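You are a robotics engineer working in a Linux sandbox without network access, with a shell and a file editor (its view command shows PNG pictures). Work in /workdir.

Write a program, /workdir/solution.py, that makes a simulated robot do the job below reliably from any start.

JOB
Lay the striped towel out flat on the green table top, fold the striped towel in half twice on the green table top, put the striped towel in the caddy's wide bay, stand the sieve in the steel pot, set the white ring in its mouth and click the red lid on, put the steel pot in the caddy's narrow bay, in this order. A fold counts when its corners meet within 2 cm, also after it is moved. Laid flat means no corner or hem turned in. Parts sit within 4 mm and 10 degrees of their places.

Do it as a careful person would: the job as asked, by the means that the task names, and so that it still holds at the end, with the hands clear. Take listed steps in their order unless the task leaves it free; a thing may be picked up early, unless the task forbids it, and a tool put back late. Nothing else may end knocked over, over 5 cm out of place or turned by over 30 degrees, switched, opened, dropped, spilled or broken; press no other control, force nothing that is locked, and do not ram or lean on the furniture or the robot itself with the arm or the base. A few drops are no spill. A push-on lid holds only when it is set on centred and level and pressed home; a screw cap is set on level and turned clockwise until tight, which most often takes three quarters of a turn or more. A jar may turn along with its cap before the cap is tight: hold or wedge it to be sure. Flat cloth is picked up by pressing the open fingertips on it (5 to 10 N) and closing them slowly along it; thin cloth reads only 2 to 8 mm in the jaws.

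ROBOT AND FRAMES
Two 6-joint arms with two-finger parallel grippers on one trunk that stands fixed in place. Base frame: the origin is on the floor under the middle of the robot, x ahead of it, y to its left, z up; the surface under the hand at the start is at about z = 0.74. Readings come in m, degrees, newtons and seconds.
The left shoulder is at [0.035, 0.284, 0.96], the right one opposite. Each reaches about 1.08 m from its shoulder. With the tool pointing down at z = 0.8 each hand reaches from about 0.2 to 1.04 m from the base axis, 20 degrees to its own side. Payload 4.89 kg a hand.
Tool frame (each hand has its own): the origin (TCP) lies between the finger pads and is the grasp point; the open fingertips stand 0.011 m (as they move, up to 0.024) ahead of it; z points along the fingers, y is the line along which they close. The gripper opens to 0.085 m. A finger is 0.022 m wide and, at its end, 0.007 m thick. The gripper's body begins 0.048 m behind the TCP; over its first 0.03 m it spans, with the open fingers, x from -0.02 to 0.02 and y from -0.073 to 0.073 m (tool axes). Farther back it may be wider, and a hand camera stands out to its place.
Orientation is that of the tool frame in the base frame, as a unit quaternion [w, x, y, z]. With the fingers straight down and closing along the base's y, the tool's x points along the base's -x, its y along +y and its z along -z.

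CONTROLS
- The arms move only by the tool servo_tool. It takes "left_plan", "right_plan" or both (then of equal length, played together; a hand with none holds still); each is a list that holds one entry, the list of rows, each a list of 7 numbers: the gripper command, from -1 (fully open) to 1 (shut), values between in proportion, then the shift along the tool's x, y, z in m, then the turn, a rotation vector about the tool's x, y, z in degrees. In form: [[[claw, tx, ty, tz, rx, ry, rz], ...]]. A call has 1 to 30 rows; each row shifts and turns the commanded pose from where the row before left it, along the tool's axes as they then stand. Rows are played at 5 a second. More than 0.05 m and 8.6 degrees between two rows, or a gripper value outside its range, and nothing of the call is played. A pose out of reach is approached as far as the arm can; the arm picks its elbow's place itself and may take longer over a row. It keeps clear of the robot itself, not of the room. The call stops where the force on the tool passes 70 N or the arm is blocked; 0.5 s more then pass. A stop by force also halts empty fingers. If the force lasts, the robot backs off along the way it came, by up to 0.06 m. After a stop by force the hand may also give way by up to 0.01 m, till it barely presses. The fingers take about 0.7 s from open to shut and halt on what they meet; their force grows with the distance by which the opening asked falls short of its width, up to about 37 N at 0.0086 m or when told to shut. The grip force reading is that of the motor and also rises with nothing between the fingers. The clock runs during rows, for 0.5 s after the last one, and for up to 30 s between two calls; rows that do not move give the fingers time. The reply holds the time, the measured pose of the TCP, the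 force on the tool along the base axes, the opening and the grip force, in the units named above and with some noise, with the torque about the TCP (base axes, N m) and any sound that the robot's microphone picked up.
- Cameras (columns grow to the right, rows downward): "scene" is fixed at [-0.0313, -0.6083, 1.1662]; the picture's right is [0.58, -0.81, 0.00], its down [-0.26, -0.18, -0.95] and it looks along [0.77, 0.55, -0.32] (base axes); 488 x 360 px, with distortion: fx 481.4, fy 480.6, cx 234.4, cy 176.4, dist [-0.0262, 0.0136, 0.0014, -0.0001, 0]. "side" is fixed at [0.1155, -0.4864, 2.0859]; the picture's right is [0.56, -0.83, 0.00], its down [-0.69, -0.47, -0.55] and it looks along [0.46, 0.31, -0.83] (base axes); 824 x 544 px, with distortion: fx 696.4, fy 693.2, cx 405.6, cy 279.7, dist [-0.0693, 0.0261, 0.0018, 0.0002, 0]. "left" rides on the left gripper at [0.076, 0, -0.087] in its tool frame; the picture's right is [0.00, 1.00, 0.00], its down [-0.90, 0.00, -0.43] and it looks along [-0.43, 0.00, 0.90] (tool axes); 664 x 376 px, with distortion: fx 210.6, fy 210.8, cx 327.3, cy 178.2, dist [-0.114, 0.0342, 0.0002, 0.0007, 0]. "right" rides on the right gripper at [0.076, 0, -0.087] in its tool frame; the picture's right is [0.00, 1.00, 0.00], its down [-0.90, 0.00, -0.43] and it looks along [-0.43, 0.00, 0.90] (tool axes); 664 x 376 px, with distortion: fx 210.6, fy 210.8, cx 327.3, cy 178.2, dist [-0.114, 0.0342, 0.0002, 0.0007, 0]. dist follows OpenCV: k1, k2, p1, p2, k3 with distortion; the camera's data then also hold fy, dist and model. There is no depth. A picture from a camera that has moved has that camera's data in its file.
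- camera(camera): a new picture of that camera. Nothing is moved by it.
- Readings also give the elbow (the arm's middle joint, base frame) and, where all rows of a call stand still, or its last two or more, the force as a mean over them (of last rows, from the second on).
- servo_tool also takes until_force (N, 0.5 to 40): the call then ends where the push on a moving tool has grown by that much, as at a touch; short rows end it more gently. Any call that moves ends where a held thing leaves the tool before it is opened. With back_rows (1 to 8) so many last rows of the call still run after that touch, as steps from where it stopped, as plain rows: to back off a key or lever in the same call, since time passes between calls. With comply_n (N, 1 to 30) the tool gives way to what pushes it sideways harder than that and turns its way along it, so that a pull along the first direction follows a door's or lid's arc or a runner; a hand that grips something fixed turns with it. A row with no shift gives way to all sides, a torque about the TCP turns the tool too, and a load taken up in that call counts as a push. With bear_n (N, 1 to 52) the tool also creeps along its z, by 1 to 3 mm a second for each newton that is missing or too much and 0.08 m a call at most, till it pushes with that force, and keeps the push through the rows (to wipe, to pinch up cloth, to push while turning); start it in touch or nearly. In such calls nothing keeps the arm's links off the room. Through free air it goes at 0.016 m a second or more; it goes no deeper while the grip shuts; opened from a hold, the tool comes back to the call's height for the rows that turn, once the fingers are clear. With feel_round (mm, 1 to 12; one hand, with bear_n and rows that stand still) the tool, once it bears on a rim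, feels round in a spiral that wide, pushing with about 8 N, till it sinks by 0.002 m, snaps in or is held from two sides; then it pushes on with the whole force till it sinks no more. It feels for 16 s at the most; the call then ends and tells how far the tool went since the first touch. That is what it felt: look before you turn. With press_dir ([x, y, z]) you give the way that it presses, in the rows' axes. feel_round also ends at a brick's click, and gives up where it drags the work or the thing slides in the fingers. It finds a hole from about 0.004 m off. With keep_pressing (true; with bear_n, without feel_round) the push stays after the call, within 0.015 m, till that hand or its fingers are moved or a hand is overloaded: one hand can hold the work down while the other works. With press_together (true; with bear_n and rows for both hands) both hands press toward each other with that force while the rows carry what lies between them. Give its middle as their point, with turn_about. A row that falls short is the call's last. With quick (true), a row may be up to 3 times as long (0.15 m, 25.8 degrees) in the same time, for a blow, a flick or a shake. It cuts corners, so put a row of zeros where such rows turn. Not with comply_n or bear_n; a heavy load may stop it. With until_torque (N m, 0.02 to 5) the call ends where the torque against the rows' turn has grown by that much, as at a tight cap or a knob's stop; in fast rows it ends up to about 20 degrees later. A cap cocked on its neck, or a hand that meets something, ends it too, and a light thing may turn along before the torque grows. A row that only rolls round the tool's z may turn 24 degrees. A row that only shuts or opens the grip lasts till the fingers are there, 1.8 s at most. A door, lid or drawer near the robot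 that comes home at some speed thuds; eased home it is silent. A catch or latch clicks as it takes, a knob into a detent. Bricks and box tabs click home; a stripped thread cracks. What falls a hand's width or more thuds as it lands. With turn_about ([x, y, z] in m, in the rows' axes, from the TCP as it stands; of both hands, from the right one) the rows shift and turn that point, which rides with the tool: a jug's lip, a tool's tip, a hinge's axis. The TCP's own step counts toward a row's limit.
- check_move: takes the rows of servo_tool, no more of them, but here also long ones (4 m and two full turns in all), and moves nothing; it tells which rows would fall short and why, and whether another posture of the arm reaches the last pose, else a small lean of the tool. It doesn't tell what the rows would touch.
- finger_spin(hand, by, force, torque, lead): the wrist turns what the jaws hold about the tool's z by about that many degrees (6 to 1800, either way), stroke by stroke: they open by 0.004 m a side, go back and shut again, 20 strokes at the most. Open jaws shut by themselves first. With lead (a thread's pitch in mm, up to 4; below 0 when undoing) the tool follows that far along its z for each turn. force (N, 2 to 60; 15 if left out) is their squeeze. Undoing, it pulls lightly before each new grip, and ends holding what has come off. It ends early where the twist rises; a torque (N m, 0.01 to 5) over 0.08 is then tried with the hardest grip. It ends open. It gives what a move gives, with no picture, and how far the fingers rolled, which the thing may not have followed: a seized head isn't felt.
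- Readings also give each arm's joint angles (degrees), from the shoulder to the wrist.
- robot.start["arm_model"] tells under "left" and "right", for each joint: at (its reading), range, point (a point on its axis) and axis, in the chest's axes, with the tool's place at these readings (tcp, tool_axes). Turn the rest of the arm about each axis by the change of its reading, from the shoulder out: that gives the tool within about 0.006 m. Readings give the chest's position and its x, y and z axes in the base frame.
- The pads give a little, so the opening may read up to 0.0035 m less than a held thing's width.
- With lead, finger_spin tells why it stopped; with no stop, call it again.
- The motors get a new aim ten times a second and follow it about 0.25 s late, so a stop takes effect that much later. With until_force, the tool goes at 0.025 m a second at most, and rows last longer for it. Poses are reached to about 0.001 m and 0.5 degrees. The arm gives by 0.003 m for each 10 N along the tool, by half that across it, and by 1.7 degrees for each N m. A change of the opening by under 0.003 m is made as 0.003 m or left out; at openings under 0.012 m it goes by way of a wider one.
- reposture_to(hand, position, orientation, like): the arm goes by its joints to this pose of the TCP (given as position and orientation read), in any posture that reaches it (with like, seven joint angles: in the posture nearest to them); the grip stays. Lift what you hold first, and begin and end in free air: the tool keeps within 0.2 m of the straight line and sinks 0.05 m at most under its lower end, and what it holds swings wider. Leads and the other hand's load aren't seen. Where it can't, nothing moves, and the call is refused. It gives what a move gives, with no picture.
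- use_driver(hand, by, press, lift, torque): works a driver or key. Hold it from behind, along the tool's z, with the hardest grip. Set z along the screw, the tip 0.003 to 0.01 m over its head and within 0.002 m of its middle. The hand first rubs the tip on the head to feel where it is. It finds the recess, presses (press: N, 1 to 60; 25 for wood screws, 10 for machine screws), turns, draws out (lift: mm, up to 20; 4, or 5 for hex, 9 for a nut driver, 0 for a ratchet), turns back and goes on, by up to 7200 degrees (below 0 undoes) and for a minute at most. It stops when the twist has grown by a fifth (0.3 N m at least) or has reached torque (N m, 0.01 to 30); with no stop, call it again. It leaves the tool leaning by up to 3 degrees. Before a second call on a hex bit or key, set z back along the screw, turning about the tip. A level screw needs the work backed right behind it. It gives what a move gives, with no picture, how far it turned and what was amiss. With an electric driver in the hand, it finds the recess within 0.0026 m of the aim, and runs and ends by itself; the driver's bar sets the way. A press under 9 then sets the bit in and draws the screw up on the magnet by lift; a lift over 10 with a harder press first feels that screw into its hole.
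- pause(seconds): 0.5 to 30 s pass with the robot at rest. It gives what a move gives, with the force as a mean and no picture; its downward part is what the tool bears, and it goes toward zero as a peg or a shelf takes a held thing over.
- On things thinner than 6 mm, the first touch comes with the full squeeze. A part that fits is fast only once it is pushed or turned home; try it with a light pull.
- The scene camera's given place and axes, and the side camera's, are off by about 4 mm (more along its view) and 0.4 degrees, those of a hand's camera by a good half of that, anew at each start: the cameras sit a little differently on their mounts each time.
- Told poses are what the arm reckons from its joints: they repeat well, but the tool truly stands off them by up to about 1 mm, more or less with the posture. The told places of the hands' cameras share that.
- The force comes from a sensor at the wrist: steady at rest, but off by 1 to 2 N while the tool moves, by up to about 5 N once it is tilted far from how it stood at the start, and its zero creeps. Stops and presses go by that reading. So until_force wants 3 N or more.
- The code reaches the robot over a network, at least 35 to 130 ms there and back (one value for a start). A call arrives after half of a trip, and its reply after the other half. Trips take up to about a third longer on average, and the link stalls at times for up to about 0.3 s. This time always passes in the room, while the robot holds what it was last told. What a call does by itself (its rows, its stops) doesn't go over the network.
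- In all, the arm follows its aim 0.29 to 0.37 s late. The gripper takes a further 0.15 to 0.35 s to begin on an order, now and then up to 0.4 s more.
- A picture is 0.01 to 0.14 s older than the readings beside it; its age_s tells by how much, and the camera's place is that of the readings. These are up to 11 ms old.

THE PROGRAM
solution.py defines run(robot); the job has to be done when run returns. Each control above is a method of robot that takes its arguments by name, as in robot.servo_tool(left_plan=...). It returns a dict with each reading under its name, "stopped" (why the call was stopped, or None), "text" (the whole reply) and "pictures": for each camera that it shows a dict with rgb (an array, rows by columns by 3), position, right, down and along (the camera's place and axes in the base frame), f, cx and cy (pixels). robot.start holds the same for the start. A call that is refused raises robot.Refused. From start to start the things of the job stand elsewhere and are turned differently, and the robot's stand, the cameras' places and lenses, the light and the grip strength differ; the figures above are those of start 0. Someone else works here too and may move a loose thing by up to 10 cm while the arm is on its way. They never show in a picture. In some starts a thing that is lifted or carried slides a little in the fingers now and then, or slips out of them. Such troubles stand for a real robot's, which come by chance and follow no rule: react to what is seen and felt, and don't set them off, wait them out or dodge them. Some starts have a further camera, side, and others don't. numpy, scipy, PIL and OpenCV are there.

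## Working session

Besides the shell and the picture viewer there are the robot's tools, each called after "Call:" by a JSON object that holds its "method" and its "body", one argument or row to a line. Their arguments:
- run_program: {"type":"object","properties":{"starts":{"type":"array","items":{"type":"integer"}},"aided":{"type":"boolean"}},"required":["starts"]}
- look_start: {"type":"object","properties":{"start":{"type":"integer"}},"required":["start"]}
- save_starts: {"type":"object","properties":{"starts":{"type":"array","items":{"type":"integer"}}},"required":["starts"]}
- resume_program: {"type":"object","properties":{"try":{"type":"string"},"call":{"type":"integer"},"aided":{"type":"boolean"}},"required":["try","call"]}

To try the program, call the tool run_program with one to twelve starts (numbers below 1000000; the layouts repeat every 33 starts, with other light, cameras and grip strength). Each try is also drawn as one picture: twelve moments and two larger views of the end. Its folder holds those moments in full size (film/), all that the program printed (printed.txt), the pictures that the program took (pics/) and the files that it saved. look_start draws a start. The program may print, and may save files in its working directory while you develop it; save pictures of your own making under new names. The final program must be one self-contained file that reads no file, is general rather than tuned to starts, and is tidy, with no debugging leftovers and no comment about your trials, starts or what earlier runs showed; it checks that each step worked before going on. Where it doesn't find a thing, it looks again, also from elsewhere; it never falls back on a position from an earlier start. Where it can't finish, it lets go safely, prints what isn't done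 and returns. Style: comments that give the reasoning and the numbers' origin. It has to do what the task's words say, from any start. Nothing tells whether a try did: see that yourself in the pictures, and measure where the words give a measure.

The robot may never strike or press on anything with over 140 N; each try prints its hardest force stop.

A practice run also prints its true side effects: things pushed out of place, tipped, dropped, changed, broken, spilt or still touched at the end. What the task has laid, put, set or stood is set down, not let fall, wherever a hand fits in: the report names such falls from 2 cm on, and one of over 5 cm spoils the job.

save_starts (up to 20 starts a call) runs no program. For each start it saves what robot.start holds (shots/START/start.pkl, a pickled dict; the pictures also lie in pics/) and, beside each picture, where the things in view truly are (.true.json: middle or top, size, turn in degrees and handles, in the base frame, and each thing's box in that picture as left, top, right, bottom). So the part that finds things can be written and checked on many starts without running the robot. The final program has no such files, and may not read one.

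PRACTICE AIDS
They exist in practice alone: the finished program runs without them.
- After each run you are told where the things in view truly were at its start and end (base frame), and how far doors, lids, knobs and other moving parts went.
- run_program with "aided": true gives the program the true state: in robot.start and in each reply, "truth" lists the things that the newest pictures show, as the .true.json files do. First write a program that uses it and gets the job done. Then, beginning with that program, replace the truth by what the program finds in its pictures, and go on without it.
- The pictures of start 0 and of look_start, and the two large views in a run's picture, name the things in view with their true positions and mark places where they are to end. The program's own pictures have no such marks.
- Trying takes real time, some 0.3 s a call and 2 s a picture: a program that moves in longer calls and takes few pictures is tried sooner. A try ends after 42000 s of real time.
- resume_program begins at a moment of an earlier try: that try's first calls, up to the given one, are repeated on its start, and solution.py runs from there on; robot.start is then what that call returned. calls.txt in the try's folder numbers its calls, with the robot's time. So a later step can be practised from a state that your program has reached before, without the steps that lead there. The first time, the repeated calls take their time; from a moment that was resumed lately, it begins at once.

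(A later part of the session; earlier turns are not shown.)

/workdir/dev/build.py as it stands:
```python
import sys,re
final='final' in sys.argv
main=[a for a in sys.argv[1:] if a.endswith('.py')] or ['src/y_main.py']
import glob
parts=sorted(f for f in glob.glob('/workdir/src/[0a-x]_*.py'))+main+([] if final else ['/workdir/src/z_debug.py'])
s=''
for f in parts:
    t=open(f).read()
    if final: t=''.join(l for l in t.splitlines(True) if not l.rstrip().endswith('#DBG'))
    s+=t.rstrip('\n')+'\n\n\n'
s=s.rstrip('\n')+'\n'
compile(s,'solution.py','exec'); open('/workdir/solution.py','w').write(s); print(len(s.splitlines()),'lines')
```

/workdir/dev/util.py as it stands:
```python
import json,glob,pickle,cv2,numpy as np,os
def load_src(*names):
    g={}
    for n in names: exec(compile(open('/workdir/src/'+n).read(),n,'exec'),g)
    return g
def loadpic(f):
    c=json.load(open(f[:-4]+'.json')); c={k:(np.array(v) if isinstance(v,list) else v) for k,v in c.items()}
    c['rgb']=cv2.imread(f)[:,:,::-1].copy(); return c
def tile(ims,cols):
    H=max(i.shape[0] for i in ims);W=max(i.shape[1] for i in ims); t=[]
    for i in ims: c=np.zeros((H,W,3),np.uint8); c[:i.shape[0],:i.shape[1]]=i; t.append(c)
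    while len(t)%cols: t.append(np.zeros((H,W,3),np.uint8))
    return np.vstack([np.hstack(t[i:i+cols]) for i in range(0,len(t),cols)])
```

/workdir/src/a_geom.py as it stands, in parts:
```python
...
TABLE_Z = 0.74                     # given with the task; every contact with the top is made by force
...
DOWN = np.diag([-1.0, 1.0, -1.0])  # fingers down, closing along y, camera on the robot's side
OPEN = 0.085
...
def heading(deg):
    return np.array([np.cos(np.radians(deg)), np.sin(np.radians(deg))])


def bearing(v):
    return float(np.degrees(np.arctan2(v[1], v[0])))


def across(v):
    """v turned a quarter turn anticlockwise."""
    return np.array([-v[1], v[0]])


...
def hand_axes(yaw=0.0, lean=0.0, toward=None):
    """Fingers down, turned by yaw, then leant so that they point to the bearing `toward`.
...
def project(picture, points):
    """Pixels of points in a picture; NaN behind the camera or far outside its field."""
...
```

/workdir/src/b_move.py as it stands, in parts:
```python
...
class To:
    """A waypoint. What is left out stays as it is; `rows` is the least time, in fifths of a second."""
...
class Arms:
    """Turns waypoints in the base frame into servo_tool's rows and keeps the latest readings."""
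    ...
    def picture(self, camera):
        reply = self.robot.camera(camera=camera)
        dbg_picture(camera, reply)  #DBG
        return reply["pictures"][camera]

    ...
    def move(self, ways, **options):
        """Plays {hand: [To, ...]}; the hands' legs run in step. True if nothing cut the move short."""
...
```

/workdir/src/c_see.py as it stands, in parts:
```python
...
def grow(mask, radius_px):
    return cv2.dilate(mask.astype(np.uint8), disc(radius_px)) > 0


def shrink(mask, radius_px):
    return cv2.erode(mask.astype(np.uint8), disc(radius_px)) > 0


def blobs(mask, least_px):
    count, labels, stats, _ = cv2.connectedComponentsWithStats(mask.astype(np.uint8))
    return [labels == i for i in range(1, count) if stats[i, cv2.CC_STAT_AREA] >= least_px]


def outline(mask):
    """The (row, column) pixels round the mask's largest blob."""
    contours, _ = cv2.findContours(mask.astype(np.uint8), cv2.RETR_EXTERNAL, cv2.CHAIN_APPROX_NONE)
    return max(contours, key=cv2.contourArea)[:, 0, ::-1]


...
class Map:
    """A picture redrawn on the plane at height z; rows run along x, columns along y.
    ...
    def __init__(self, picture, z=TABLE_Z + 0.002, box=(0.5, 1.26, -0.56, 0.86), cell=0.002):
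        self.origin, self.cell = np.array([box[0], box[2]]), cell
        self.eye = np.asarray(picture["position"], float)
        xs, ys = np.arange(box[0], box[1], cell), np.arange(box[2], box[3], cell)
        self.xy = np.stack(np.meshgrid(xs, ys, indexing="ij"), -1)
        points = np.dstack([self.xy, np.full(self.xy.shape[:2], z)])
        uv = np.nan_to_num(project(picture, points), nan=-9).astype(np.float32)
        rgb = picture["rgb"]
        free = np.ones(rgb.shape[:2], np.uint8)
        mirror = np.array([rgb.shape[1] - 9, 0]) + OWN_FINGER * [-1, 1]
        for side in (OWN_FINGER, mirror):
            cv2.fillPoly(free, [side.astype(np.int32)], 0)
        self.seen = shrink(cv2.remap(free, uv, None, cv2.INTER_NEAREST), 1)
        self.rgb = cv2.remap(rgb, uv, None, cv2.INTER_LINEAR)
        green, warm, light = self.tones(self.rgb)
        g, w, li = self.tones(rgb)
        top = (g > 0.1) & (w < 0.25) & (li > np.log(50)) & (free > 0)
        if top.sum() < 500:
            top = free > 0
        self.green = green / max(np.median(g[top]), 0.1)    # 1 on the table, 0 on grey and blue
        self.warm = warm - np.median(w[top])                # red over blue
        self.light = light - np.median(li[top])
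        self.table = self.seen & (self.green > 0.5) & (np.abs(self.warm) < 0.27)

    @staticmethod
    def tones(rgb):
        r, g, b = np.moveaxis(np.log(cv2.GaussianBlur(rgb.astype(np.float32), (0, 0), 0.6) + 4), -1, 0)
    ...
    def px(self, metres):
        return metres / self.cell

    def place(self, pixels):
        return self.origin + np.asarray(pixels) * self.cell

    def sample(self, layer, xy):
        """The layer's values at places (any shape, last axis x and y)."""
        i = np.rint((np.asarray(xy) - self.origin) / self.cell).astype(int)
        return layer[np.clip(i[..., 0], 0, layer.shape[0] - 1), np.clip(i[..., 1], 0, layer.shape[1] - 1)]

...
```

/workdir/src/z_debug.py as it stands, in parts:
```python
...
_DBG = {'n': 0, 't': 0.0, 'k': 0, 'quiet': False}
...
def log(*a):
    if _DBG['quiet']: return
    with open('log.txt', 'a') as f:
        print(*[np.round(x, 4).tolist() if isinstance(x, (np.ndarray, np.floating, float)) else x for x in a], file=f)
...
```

```bash
cd /workdir; cat > dev/p1.py <<'E'
def run(robot):
    arms=Arms(robot)
    T={t['name']:t for t in robot.start['truth']}
    log(list(T))
    arms.move({'right':[To((0.68,-0.22,0.98),DOWN,OPEN)]},quick=True)
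    arms.picture('right'); T.update(_DBG['truth'])
    names=['brass sieve','splash ring','washer lid','steel pot']
    for n in names:
        c=np.array(T[n]['centre']); log(n,c,T[n]['size'])
        top=T[n]['foot_top_z'][1]
        arms.move({'right':[To((c[0],c[1],0.87),DOWN,OPEN)]},quick=True)
        arms.picture('right')
        arms.move({'right':[To((c[0]+0.03,c[1],max(top+0.02,0.80)),DOWN,OPEN)]}) if 0 else None
        # oblique look from the front
        ax=hand_axes(0,35)
        cam=np.array([0.076,0,-0.087]); al=ax@np.array([-0.43,0,0.9])
        p=c-0.21*al-ax@cam
        arms.move({'right':[To(p,ax,OPEN)]},quick=True)
        arms.picture('right')
        arms.move({'right':[To((c[0],c[1],0.87),DOWN,OPEN)]},quick=True)
E
python3 dev/build.py dev/p1.py; python3 - <<'E'
import sys; sys.path.insert(0,'/workdir/dev')
from util import *
g=load_src('a_geom.py')
ax=g['hand_axes'](0,35); cam=np.array([0.076,0,-0.087]); al=ax@np.array([-0.43,0,0.9]); print(ax,al,-0.21*al-ax@cam, -0.21*al)
E
```

```text
813 lines
[[-0.81915204  0.          0.57357644]
 [ 0.          1.          0.        ]
 [-0.57357644  0.         -0.81915204]] [ 0.86845417  0.         -0.49059897] [-0.07021867 -0.          0.07535137] [-0.18237538 -0.          0.10302578]
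```

Call:
{"method": "run_program", "body": {
  "starts": [0,7],
  "aided": true
}}

```text
start 0: the program ran to its end; ended at 20 s after 22 calls; force stops 0; side effects: none; picture: runs/006_start0/film.png
truly, at the start (base frame, m): striped towel middle [0.906, 0.158, 0.758], its own corners [[0.771, 0.143, 0.773], [0.868, 0.166, 0.741], [1.013, 0.236, 0.741], [0.919, 0.059, 0.741]], 25% lying open; green table top top [0.875, 0.15, 0.74], turned -90.0 degrees; caddy's wide bay top [0.905, -0.213, 0.745], turned -90.0 degrees; steel pot middle [0.669, -0.248, 0.768], turned -95.0 degrees; brass sieve middle [0.625, -0.123, 0.764], turned 88.0 degrees; splash ring middle [0.701, -0.12, 0.747], turned -79.0 degrees; washer lid middle [0.679, -0.325, 0.75], turned 166.0 degrees; caddy's narrow bay top [0.905, -0.34, 0.745], turned -90.0 degrees; wooden caddy middle [0.905, -0.25, 0.756], turned -90.0 degrees
truly, at the end (base frame, m): striped towel middle [0.906, 0.158, 0.758], its own corners [[0.771, 0.143, 0.773], [0.868, 0.166, 0.741], [1.013, 0.236, 0.741], [0.919, 0.059, 0.741]], 25% lying open; green table top top [0.875, 0.15, 0.74], turned -90.0 degrees; caddy's wide bay top [0.905, -0.213, 0.745], turned -90.0 degrees; steel pot middle [0.669, -0.248, 0.768], turned -95.0 degrees; brass sieve middle [0.625, -0.123, 0.764], turned 88.0 degrees; splash ring middle [0.701, -0.12, 0.747], turned -79.0 degrees; washer lid middle [0.679, -0.325, 0.75], turned 166.0 degrees; caddy's narrow bay top [0.905, -0.34, 0.745], turned -90.0 degrees; wooden caddy middle [0.905, -0.25, 0.756], turned -90.0 degrees

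start 7: the program ran to its end; ended at 19 s after 22 calls; force stops 0; side effects: none; picture: runs/006_start7/film.png
truly, at the start (base frame, m): striped towel middle [0.93, 0.218, 0.756], its own corners [[0.816, 0.162, 0.754], [0.882, 0.215, 0.741], [1.046, 0.29, 0.741], [0.957, 0.33, 0.741]], 24% lying open; green table top top [0.875, 0.15, 0.74], turned -90.0 degrees; caddy's wide bay top [0.905, -0.213, 0.745], turned -90.0 degrees; steel pot middle [0.707, -0.172, 0.768], turned 125.0 degrees; brass sieve middle [0.643, -0.319, 0.764], turned 91.0 degrees; splash ring middle [0.643, -0.246, 0.747], turned -3.0 degrees; washer lid middle [0.718, -0.353, 0.75], turned 49.0 degrees; caddy's narrow bay top [0.905, -0.34, 0.745], turned -90.0 degrees; folded yellow t-shirt middle [0.808, 0.548, 0.77], turned -89.0 degrees; folded yellow t-shirt middle [0.803, 0.552, 0.75], turned -91.0 degrees
truly, at the end (base frame, m): striped towel middle [0.93, 0.218, 0.756], its own corners [[0.816, 0.162, 0.754], [0.882, 0.215, 0.741], [1.046, 0.29, 0.741], [0.957, 0.33, 0.741]], 24% lying open; green table top top [0.875, 0.15, 0.74], turned -90.0 degrees; caddy's wide bay top [0.905, -0.213, 0.745], turned -90.0 degrees; steel pot middle [0.707, -0.172, 0.768], turned 125.0 degrees; brass sieve middle [0.643, -0.319, 0.764], turned 91.0 degrees; splash ring middle [0.643, -0.246, 0.747], turned -3.0 degrees; washer lid middle [0.718, -0.353, 0.75], turned 49.0 degrees; caddy's narrow bay top [0.905, -0.34, 0.745], turned -90.0 degrees; wooden caddy middle [0.905, -0.25, 0.756], turned -90.0 degrees; folded yellow t-shirt middle [0.808, 0.548, 0.77], turned -89.0 degrees; folded yellow t-shirt middle [0.803, 0.552, 0.75], turned -91.0 degrees
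```

```bash
cd /workdir; ls runs/006_start0/pics/*.png; python3 - <<'E'
import sys; sys.path.insert(0,'dev')
from util import *
ims=[]
for s in (0,7):
    fs=sorted(glob.glob(f'runs/006_start{s}/pics/*right.png'))[-8:]
    for i,f in enumerate(fs):
        im=cv2.imread(f)
        cy=178 if i%2 else 170
        c=im[cy-45:cy+45,327-45:327+45]
        ims.append(cv2.resize(c,None,fx=3.5,fy=3.5,interpolation=cv2.INTER_CUBIC))
cv2.imwrite('dev/m.png',tile(ims,4))
E
```

```text
runs/006_start0/pics/000_left.png
runs/006_start0/pics/000_right.png
runs/006_start0/pics/000_scene.png
runs/006_start0/pics/000_side.png
runs/006_start0/pics/002_right.png
runs/006_start0/pics/004_right.png
runs/006_start0/pics/006_right.png
runs/006_start0/pics/010_right.png
runs/006_start0/pics/012_right.png
runs/006_start0/pics/016_right.png
runs/006_start0/pics/018_right.png
runs/006_start0/pics/022_right.png
runs/006_start0/pics/024_right.png
```

View /workdir/dev/m.png

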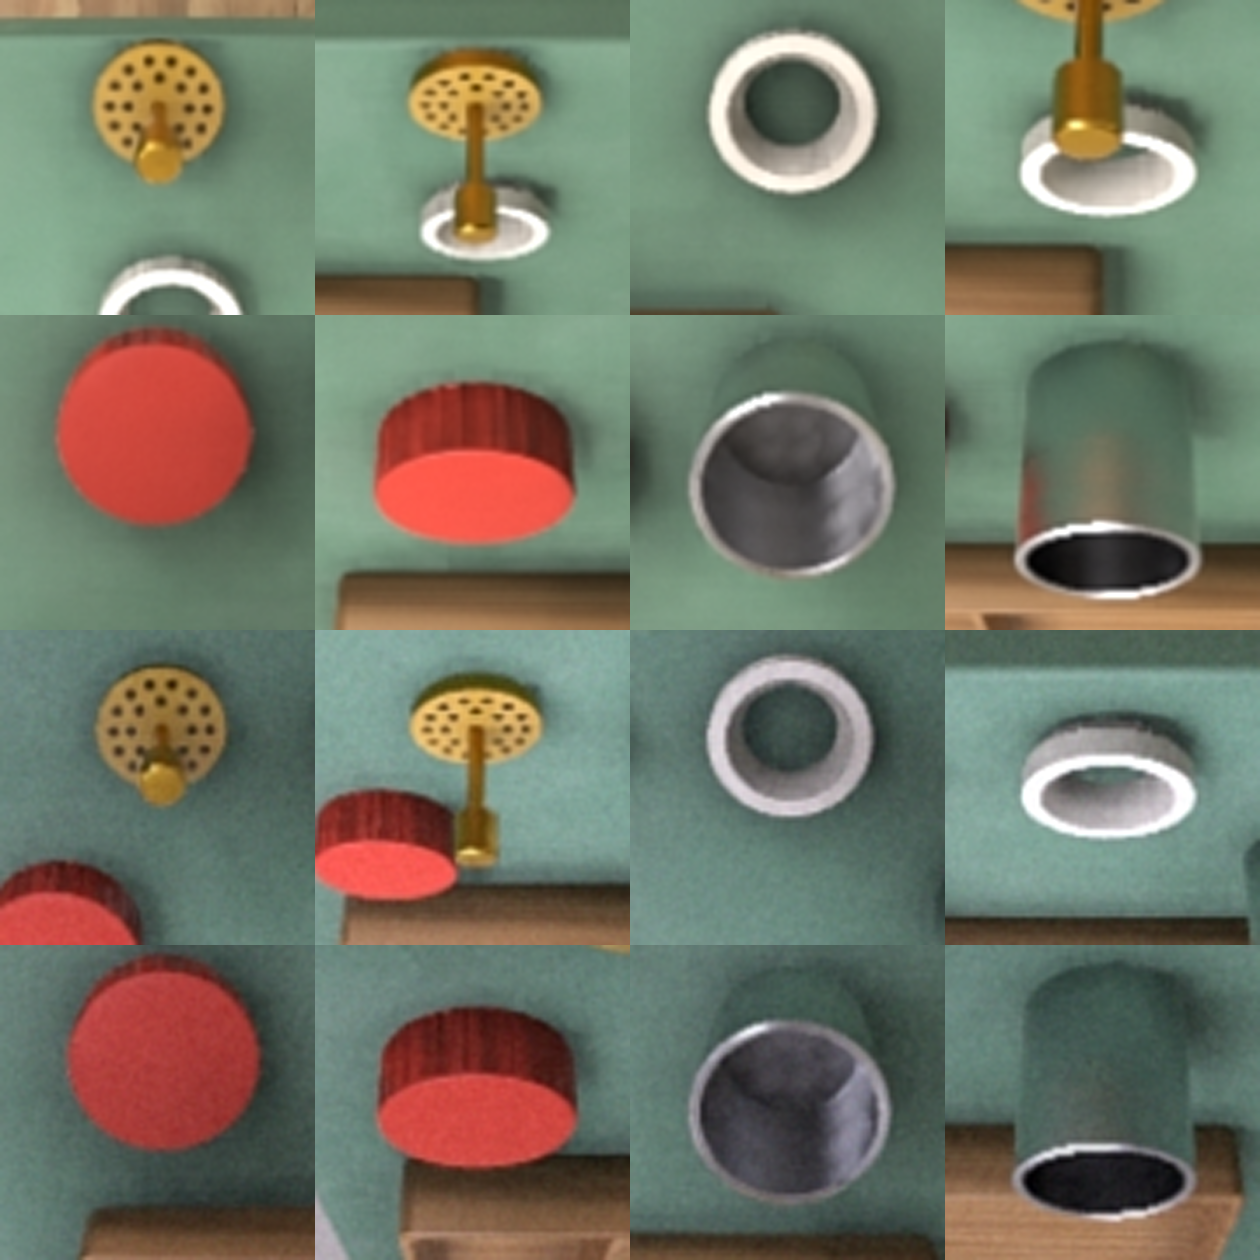

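```bash
cd /workdir; python3 - <<'E'
import sys; sys.path.insert(0,'dev')
from util import *
import collections
S=collections.defaultdict(set)
for f in glob.glob('shots/*/pics/*.true.json'):
    d=json.load(open(f))
    for x in (d if isinstance(d,list) else d.get('things',d)):
        if 'size' in x: S[x['name']].add(tuple(x['size']))
for k,v in S.items(): print(k,v if len(v)<5 else len(v))
g=load_src('a_geom.py')
# side elevation of each part: project the vertical plane through the centre, facing the camera
ims=[]
C={0:[(0.625,-0.123),(0.701,-0.12),(0.679,-0.325),(0.669,-0.248)],7:[(0.643,-0.319),(0.643,-0.246),(0.718,-0.353),(0.707,-0.172)]}
for s in (0,7):
    fs=sorted(glob.glob(f'runs/006_start{s}/pics/*right.png'))[-8:]
    for i,f in enumerate(fs[1::2]):
        if (s,i) not in ((0,0),(7,1),(7,0),(0,3)): continue
        p=loadpic(f); c=C[s][i]
        zs=np.arange(0.81,0.72,-0.00015); ys=np.arange(0.03,-0.03,-0.00015)
        P=np.stack(np.broadcast_arrays(c[0]+0*ys[None],c[1]+ys[None],zs[:,None]),-1)
        uv=g['project'](p,P).astype(np.float32)
        im=cv2.remap(p['rgb'][:,:,::-1],uv,None,cv2.INTER_CUBIC).copy()
        for z in np.arange(0.74,0.81,0.005):
            r=int((0.81-z)/0.00015); cv2.line(im,(0,r),(14,r),(0,0,0),1); cv2.putText(im,f'{(z-0.74)*1000:.0f}',(16,r+4),0,0.35,(0,0,0),1)
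        for y in np.arange(-0.025,0.026,0.005):
            r=int((0.03-y)/0.00015); cv2.line(im,(r,590),(r,600),(0,0,0),1); cv2.putText(im,f'{y*1000:.0f}',(r-8,585),0,0.3,(0,0,0),1)
        ims.append(im)
cv2.imwrite('dev/m.png',tile(ims,4))
E
```

```text
green table top {(1.12, 0.52)}
caddy's wide bay {(0.174, 0.248)}
steel pot {(0.048, 0.048, 0.056)}
brass sieve {(0.038, 0.038, 0.049)}
splash ring {(0.048, 0.048, 0.014)}
washer lid {(0.054, 0.054, 0.021)}
caddy's narrow bay {(0.069, 0.248)}
wooden caddy {(0.26, 0.26, 0.032)}
folded yellow t-shirt {(0.18, 0.199, 0.02)}
```

View /workdir/dev/m.png

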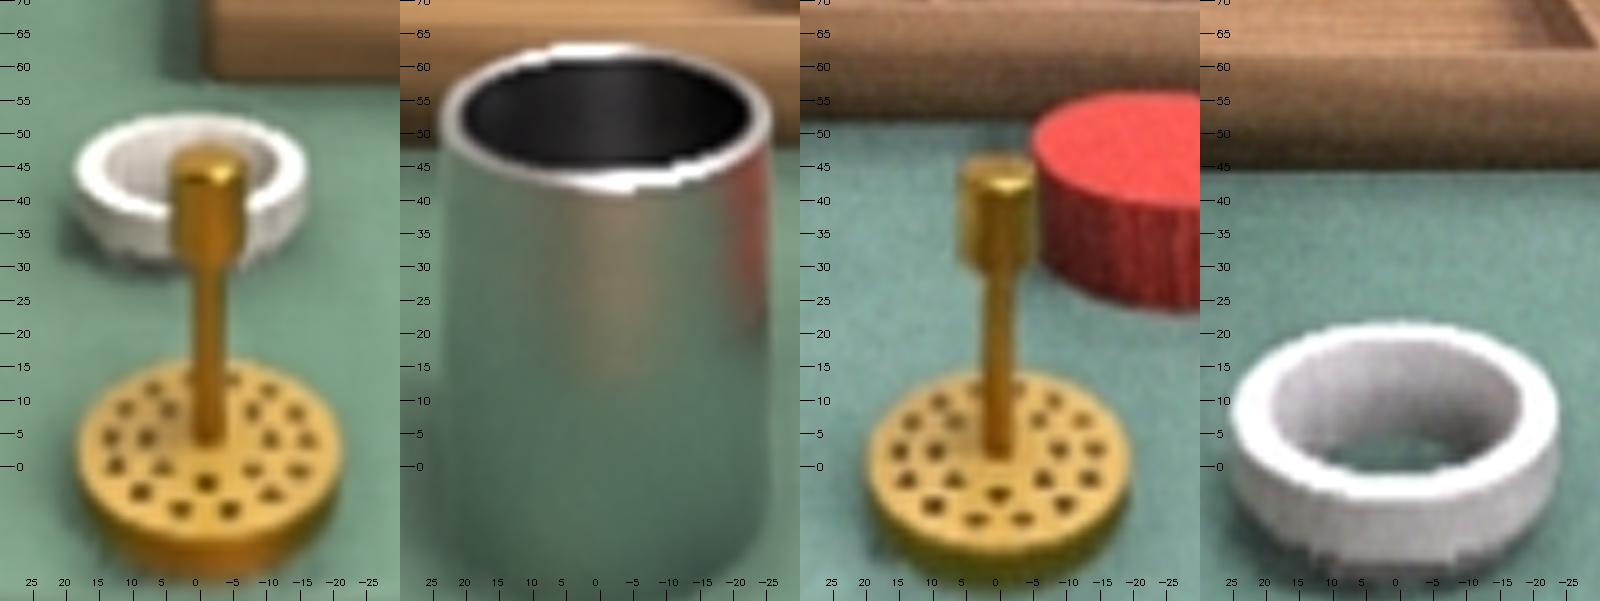

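```bash
cd /workdir
python3 - <<'E'
import sys; sys.path.insert(0,'dev')
from util import *
g=load_src('a_geom.py','c_see.py')
ims=[]
for f in ['runs/006_start0/pics/002_right.png','runs/006_start7/pics/002_right.png']+[f'shots/{s}/pics/000_right.png' for s in (1,2,3,18)]:
    if not os.path.exists(f): print(os.listdir(os.path.dirname(os.path.dirname(f)))); continue
    p=loadpic(f); m=g['Map'](p,0.772,(0.55,1.15,-0.5,0.05),0.00125); im=m.rgb[:,:,::-1].copy(); im[~m.seen]//=3; ims.append(im)
cv2.imwrite('dev/m.png',tile(ims,3))
E
```

```text
(no output)
```

View /workdir/dev/m.png

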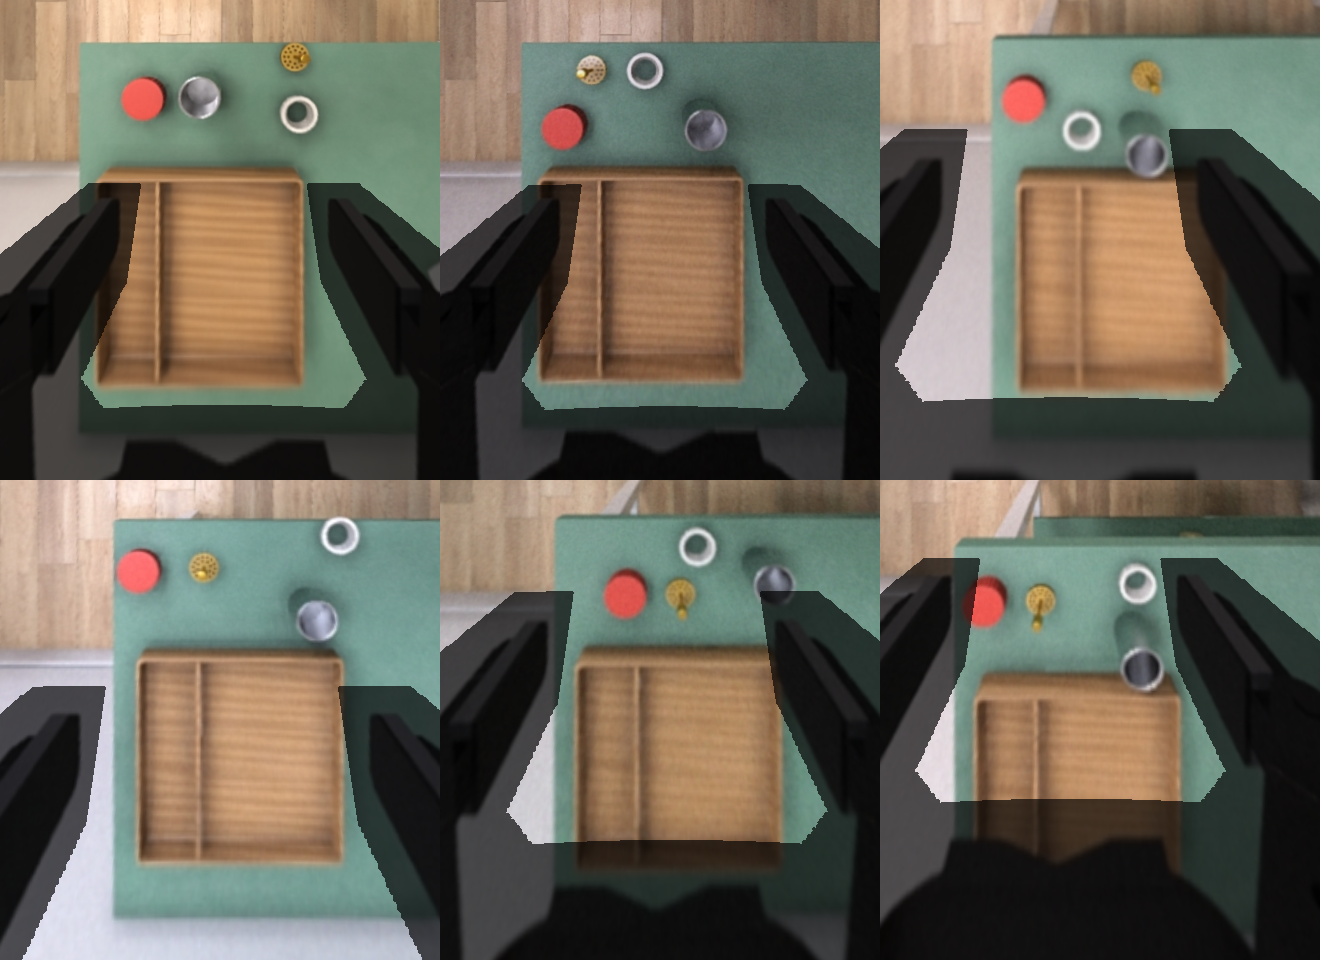

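```bash
cd /workdir; cat > dev/t3.py <<'E'
import sys; sys.path.insert(0,'dev')
from util import *
import collections
g=load_src('a_geom.py','c_see.py')
spec={'brass sieve':(0.746,0.008,0.017),'splash ring':(0.754,0.0195,0.0225),'washer lid':(0.761,0,0.02),'steel pot':(0.796,0,0.019)}
R=collections.defaultdict(list)
for f in sorted(glob.glob('shots/*/pics/000_right.png')):
    p=loadpic(f); d=json.load(open(f[:-4]+'.true.json')); T={x['name']:x for x in (d if isinstance(d,list) else d.get('things',d))}
    for n,(z,a,b) in spec.items():
        if n not in T: continue
        c=T[n]['centre']; m=g['Map'](p,z,(c[0]-.04,c[0]+.04,c[1]-.04,c[1]+.04),0.001)
        r=np.linalg.norm(m.xy-c[:2],axis=-1); k=(r>=a)&(r<=b)
        if not m.seen[k].all(): continue
        R[n].append([np.median(x[k]) for x in (m.green,m.warm,m.light)])
    if "caddy's wide bay" in T:
        c=T["caddy's wide bay"]['top']; m=g['Map'](p,0.745,(c[0]-.1,c[0]+.1,c[1]-.07,c[1]+.07),0.002)
        if m.seen.mean()>0.2: R['wood'].append([np.median(x[m.seen]) for x in (m.green,m.warm,m.light)])
np.set_printoptions(precision=2,suppress=True)
for n,v in R.items():
    v=np.array(v); print(n,len(v)); print(np.percentile(v,[0,10,50,90,100],axis=0).T)
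E
python3 dev/t3.py
```

```text
brass sieve 35
[[ 0.8   0.93  1.14  1.36  1.45]
 [ 0.81  0.9   0.98  1.06  1.13]
 [-0.25 -0.16 -0.05  0.06  0.1 ]]
splash ring 37
[[-0.17 -0.02  0.09  0.24  0.3 ]
 [ 0.05  0.09  0.14  0.18  0.2 ]
 [ 0.18  0.23  0.49  0.62  0.7 ]]
washer lid 37
[[-3.2  -2.95 -2.35 -2.14 -1.87]
 [ 1.    1.05  1.16  1.23  1.27]
 [-0.19 -0.15 -0.03  0.04  0.12]]
steel pot 26
[[-0.46 -0.41 -0.24 -0.09 -0.05]
 [ 0.04  0.05  0.06  0.07  0.07]
 [-0.44 -0.36 -0.07  0.16  0.2 ]]
wood 39
[[-0.01  0.04  0.17  0.24  0.27]
 [ 0.74  0.75  0.76  0.78  0.78]
 [ 0.01  0.07  0.11  0.16  0.17]]
```

```bash
cd /workdir; cat > src/e_parts_see.py <<'E'
# ----------------------------------------------------------------------------------------------
# Seeing the round parts and the caddy
# ----------------------------------------------------------------------------------------------

class Part:
    """A round part. `face` is the height of the circle that outlines it from above, `width` what
    the jaws close on, and `bite` how far the fingertips go down past its top."""

    def __init__(self, name, radius, face, height, width, bite):
        self.name, self.radius, self.face = name, radius, face
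        self.height, self.width, self.bite = height, width, bite


# Measured on the parts. The sieve is held by its knob; the ring by its 10 mm flange alone, so that
# the fingertips stay over the pot's rim.
SIEVE = Part("sieve", 0.019, 0.006, 0.049, 0.0115, 0.013)
RING = Part("ring", 0.024, 0.014, 0.014, 0.048, 0.008)
LID = Part("lid", 0.027, 0.021, 0.021, 0.054, 0.015)
POT = Part("pot", 0.024, 0.056, 0.056, 0.048, 0.025)

# The caddy's outer size, rim and floor heights, and its divider and bays as offsets from its middle.
CADDY_SIZE, CADDY_RIM, CADDY_FLOOR = 0.26, 0.032, 0.005
DIVIDER, NARROW_BAY, WIDE_BAY = 0.0525, 0.09, -0.037


def around(xy, half):
    return xy[0] - half, xy[0] + half, xy[1] - half, xy[1] + half


def band_share(view, layer, inner, outer):
    """For every place, the share of the band between two radii round it that lies on the layer."""
    n = int(view.px(outer)) + 1
    r = np.hypot(*np.mgrid[-n:n + 1, -n:n + 1]) * view.cell
    kernel = ((r >= inner) & (r <= outer)).astype(np.float32)
    share = cv2.filter2D(layer.astype(np.float32), -1, kernel / kernel.sum(), borderType=cv2.BORDER_CONSTANT)
    return np.clip(share, 0, 1)


def spot(picture, part, foot=TABLE_Z):
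    """Where a part with its foot at that height is, to about 2 mm, or None.

    It is a disc of its own colour and size with table round it. The ring and the pot are both grey,
    but the ring is light, and shows table or the sieve's knob through its hole.
    """
    view = Map(picture, foot + part.face, around(picture["position"], 0.33), 0.0015)
    grey = (view.green > -0.9) & (view.green < 0.55) & (np.abs(view.warm) < 0.33)
    colour = {SIEVE: view.brass, LID: view.red, RING: grey & (view.light > -0.1), POT: grey | view.brass}[part]
    colour, r = colour & view.seen, part.radius
    score = band_share(view, colour if part is not POT else grey & view.seen, r - 0.0045, r - 0.0015)
    score *= 1 - band_share(view, colour, r + 0.002, r + 0.007)
    score *= np.minimum(1, band_share(view, view.table, r + 0.002, r + 0.012) / 0.6)
    middle = band_share(view, colour, 0, 0.45 * r)
    score *= np.minimum(1, (1 - middle) / 0.3 if part is RING else middle / 0.8)
    best = np.unravel_index(score.argmax(), score.shape)
    return view.place(best) if score[best] > 0.5 else None


def centre(picture, part, xy, foot=TABLE_Z):
    """The middle of the part's outline to about 0.2 mm, in a picture from right above it.

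    Along each ray the edge is where the colour has gone half the way from the part's to the table's.
    The mix of channels is zero for any grey, so that highlights on steel don't move the edge.
    """
    mix = cv2.GaussianBlur(picture["rgb"].astype(np.float32), (0, 0), 0.5) @ np.float32(
        [1, 0, -1] if part is SIEVE else [0.5, -1, 0.5])
    rays = np.array([heading(a) for a in range(0, 360, 4)])
    radii = part.radius + np.linspace(-0.003, 0.004, 36)
    for _ in range(3):
        points = np.dstack([xy + rays[:, None] * radii[:, None], np.full((len(rays), len(radii)), foot + part.face)])
        profile = cv2.remap(mix, np.nan_to_num(project(picture, points)).astype(np.float32), None, cv2.INTER_LINEAR)
        inside, outside = profile[:, :5].mean(1), profile[:, -6:].mean(1)
        step = np.maximum(inside - outside, 1e-3)
        edge = radii[0] + np.clip((profile - outside[:, None]) / step[:, None], 0, 1).mean(1) * np.ptp(radii)
        # Rays that end on the floor or on a neighbour have less contrast, and are left out.
        good = step > 0.5 * np.median(step)
        model = np.column_stack([rays, np.ones(len(rays))])
        for _ in range(3):
            fit = np.linalg.lstsq(model[good], edge[good], rcond=None)[0]
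            miss = np.abs(model @ fit - edge)
            good &= miss <= 3 * np.median(miss[good]) + 1e-4
        xy = xy + fit[:2]
    log('centre', part.name, xy, fit[2], good.mean(), miss[good].std())  #DBG
    return xy


class Caddy:
    """The caddy in a picture from above it: a brown square on the table, with a divider off its middle."""

    def __init__(self, picture):
        view = Map(picture, TABLE_Z + CADDY_RIM)
        wood = view.seen & (view.warm > 0.45) & (np.abs(view.green - 0.1) < 0.5) & view.top()
        squares = []
        for blob in blobs(grow(shrink(wood, 1), 1), 0.01 / view.cell ** 2):
            middle, size, angle = cv2.minAreaRect(outline(blob).astype(np.float32))
            squares.append((np.abs(np.array(size) * view.cell - CADDY_SIZE).max(), middle, angle))
        miss, middle, angle = min(squares, default=(1, None, None))
        log('caddy', miss)  #DBG
        self.found = bool(squares)
        self.whole = miss < 0.012
        if not self.found:
            return
        self.centre = view.place(middle)
        offsets, along = np.meshgrid(DIVIDER + np.linspace(-0.014, 0.014, 15), np.linspace(-0.1, 0.1, 50))

        def ridge(side):
            """How strongly a light line with dark flanks runs across the caddy on that side."""
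            xy = self.centre + offsets[..., None] * side + along[..., None] * across(side)
            return np.ptp(np.median(view.sample(view.light, xy), 0)) * (view.sample(wood, xy).mean() > 0.5)

        self.narrow_side = max((heading(angle + a) for a in range(0, 360, 90)), key=ridge)
        log('caddy', self.centre, self.narrow_side, np.array([ridge(heading(angle + a)) for a in range(0, 360, 90)]))  #DBG
        self.narrow_bay = self.centre + NARROW_BAY * self.narrow_side
        self.wide_bay = self.centre + WIDE_BAY * self.narrow_side

    def rim(self):
        corners = [self.centre + CADDY_SIZE / 2 ** 0.5 * heading(bearing(self.narrow_side) + a) for a in range(45, 406, 90)]
        return np.concatenate([np.linspace(a, b, 27) for a, b in zip(corners, corners[1:])])
E
python3 - <<'E'
import re
s=open('/workdir/src/c_see.py').read()
s=s.replace("""        self.table = self.seen & (self.green > 0.5) & (np.abs(self.warm) < 0.27)
""","""        self.table = self.seen & (self.green > 0.5) & (np.abs(self.warm) < 0.27)
        self.brass = (self.green > 0.55) & (self.warm > 0.27)
        self.red = (self.green < -1.2) & (self.warm > 0.7)
""")
open('/workdir/src/c_see.py','w').write(s)
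E
cat > dev/t4.py <<'E'
import sys; sys.path.insert(0,'dev')
from util import *
import time
g=load_src('a_geom.py','c_see.py','e_parts_see.py'); g['log']=lambda *a:None
P={'brass sieve':'SIEVE','splash ring':'RING','washer lid':'LID','steel pot':'POT'}
t0=time.time()
for f in sorted(glob.glob('shots/*/pics/000_right.png')):
    p=loadpic(f); d=json.load(open(f[:-4]+'.true.json')); T={x['name']:x for x in (d if isinstance(d,list) else d.get('things',d))}
    o=[]
    for n,k in P.items():
        xy=g['spot'](p,g[k]); c=T.get(n,{}).get('centre')
        o.append('  -  ' if xy is None and c is None else ' MISS' if xy is None else 'FALSE' if c is None else f'{1000*g["dist"](xy,c[:2]):5.0f}')
    c=g['Caddy'](p)
    print(f.split('/')[1],*o,np.round(p['position'],2), c.found and (c.whole,c.centre.round(3),c.narrow_side.round(2)))
print(time.time()-t0)
E
python3 dev/t4.py
```

```text
0     3     2     4     4 [ 0.61 -0.33  1.11] (np.True_, array([ 0.897, -0.251]), array([-0., -1.]))
1     1     2     1     3 [ 0.5  -0.27  1.13] (np.False_, array([ 0.901, -0.198]), array([-0., -1.]))
10     4     4  MISS     2 [ 0.44 -0.22  1.15] (np.False_, array([0.791, 0.531]), array([ 0.12, -0.99]))
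11     9     5     8     6 [ 0.46 -0.29  1.12] (np.True_, array([ 0.877, -0.254]), array([-0., -1.]))
12     7     5     9  MISS [ 0.46 -0.28  1.09] (np.False_, array([ 0.85 , -0.209]), array([-0., -1.]))
13     5     6     9  MISS [ 0.49 -0.33  1.1 ] (np.False_, array([ 0.875, -0.255]), array([-0., -1.]))
14     1     2     3     3 [ 0.58 -0.32  1.18] (np.True_, array([ 0.895, -0.202]), array([-0., -1.]))
15  MISS     4     6     5 [ 0.49 -0.37  1.11] (np.False_, array([ 0.883, -0.273]), array([-0., -1.]))
16     3     2     5     3 [ 0.53 -0.37  1.17] (np.False_, array([ 0.891, -0.262]), array([-0.02, -1.  ]))
17     1     2     4     1 [ 0.57 -0.35  1.13] (np.True_, array([ 0.896, -0.25 ]), array([-0., -1.]))
18     5     6  MISS     8 [ 0.46 -0.26  1.09] (np.False_, array([ 0.87 , -0.254]), array([-0.01, -1.  ]))
19     1     3     5   116 [ 0.48 -0.33  1.17] (np.False_, array([ 0.942, -0.25 ]), array([-0., -1.]))
2     3     2     4     1 [ 0.56 -0.22  1.18] (np.True_, array([ 0.895, -0.2  ]), array([-0., -1.]))
20     4     4     3     3 [ 0.53 -0.27  1.18] (np.True_, array([ 0.895, -0.252]), array([-0., -1.]))
21     7     6     5     5 [ 0.6  -0.43  1.11] (np.True_, array([ 0.897, -0.256]), array([-0., -1.]))
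22     4     4     6     4 [ 0.58 -0.42  1.18] (np.False_, array([ 0.944, -0.252]), array([-0., -1.]))
23     5     4     7     6 [ 0.56 -0.3   1.09] (np.False_, array([ 0.892, -0.254]), array([-0., -1.]))
24     5     3     4     4 [ 0.59 -0.42  1.15] (np.True_, array([ 0.895, -0.253]), array([-0., -1.]))
25     2     3     6    99 [ 0.46 -0.31  1.09] (np.False_, array([ 0.854, -0.251]), array([-0., -1.]))
26     5     3     8   187 [ 0.48 -0.23  1.11] (np.True_, array([ 0.88 , -0.154]), array([-0., -1.]))
27     6     4     5    93 [ 0.48 -0.34  1.16] (np.False_, array([ 0.893, -0.252]), array([-0., -1.]))
28     4     3     5  MISS [ 0.53 -0.3   1.1 ] (np.True_, array([ 0.891, -0.254]), array([-0., -1.]))
29     3     5     4     2 [ 0.54 -0.24  1.19] (np.True_, array([ 0.894, -0.25 ]), array([-0., -1.]))
3     3     4     2     5 [ 0.49 -0.22  1.1 ] (np.False_, array([ 0.781, -0.187]), array([0.32, 0.95]))
30     5     4     5     5 [ 0.49 -0.22  1.09] (np.False_, array([ 0.813, -0.177]), array([-0.73, -0.68]))
31     1     1     5     1 [ 0.48 -0.35  1.19] (np.False_, array([ 0.894, -0.253]), array([-0., -1.]))
32     0     0     3     2 [ 0.55 -0.4   1.15] (np.False_, array([ 0.898, -0.252]), array([-0., -1.]))
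33     5  MISS     7     3 [ 0.44 -0.3   1.1 ] (np.False_, array([ 0.842, -0.255]), array([-0.01, -1.  ]))
34     3     3     4     3 [ 0.61 -0.3   1.12] (np.True_, array([ 0.896, -0.2  ]), array([-0., -1.]))
35     4     5  MISS     5 [ 0.46 -0.18  1.11] (np.False_, array([ 0.805, -0.139]), array([0.69, 0.72]))
4     8     5     7   185 [ 0.45 -0.27  1.17] (np.False_, array([ 0.888, -0.255]), array([-0., -1.]))
5     4     4     3     4 [ 0.52 -0.34  1.16] (np.True_, array([ 0.898, -0.255]), array([-0., -1.]))
6  MISS    10     8     6 [ 0.41 -0.29  1.19] (np.False_, array([ 0.888, -0.207]), array([-0., -1.]))
66     4     4     1     2 [ 0.57 -0.36  1.17] (np.True_, array([ 0.897, -0.252]), array([-0., -1.]))
67     6     3     8    85 [ 0.5  -0.28  1.12] (np.False_, array([ 0.888, -0.205]), array([-0., -1.]))
68     1     2     3     0 [ 0.57 -0.23  1.09] (np.True_, array([ 0.895, -0.2  ]), array([-0., -1.]))
7     3     4     6     3 [ 0.52 -0.35  1.18] (np.False_, array([ 0.891, -0.257]), array([-0., -1.]))
8     3     2     4   232 [ 0.44 -0.22  1.15] (np.True_, array([ 0.883, -0.201]), array([-0., -1.]))
9     3     2     5     3 [ 0.55 -0.3   1.11] (np.True_, array([ 0.892, -0.251]), array([-0., -1.]))
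99     7  MISS     8     4 [ 0.43 -0.32  1.09] (np.False_, array([ 0.83 , -0.256]), array([-1.,  0.]))
14.270994663238525
```

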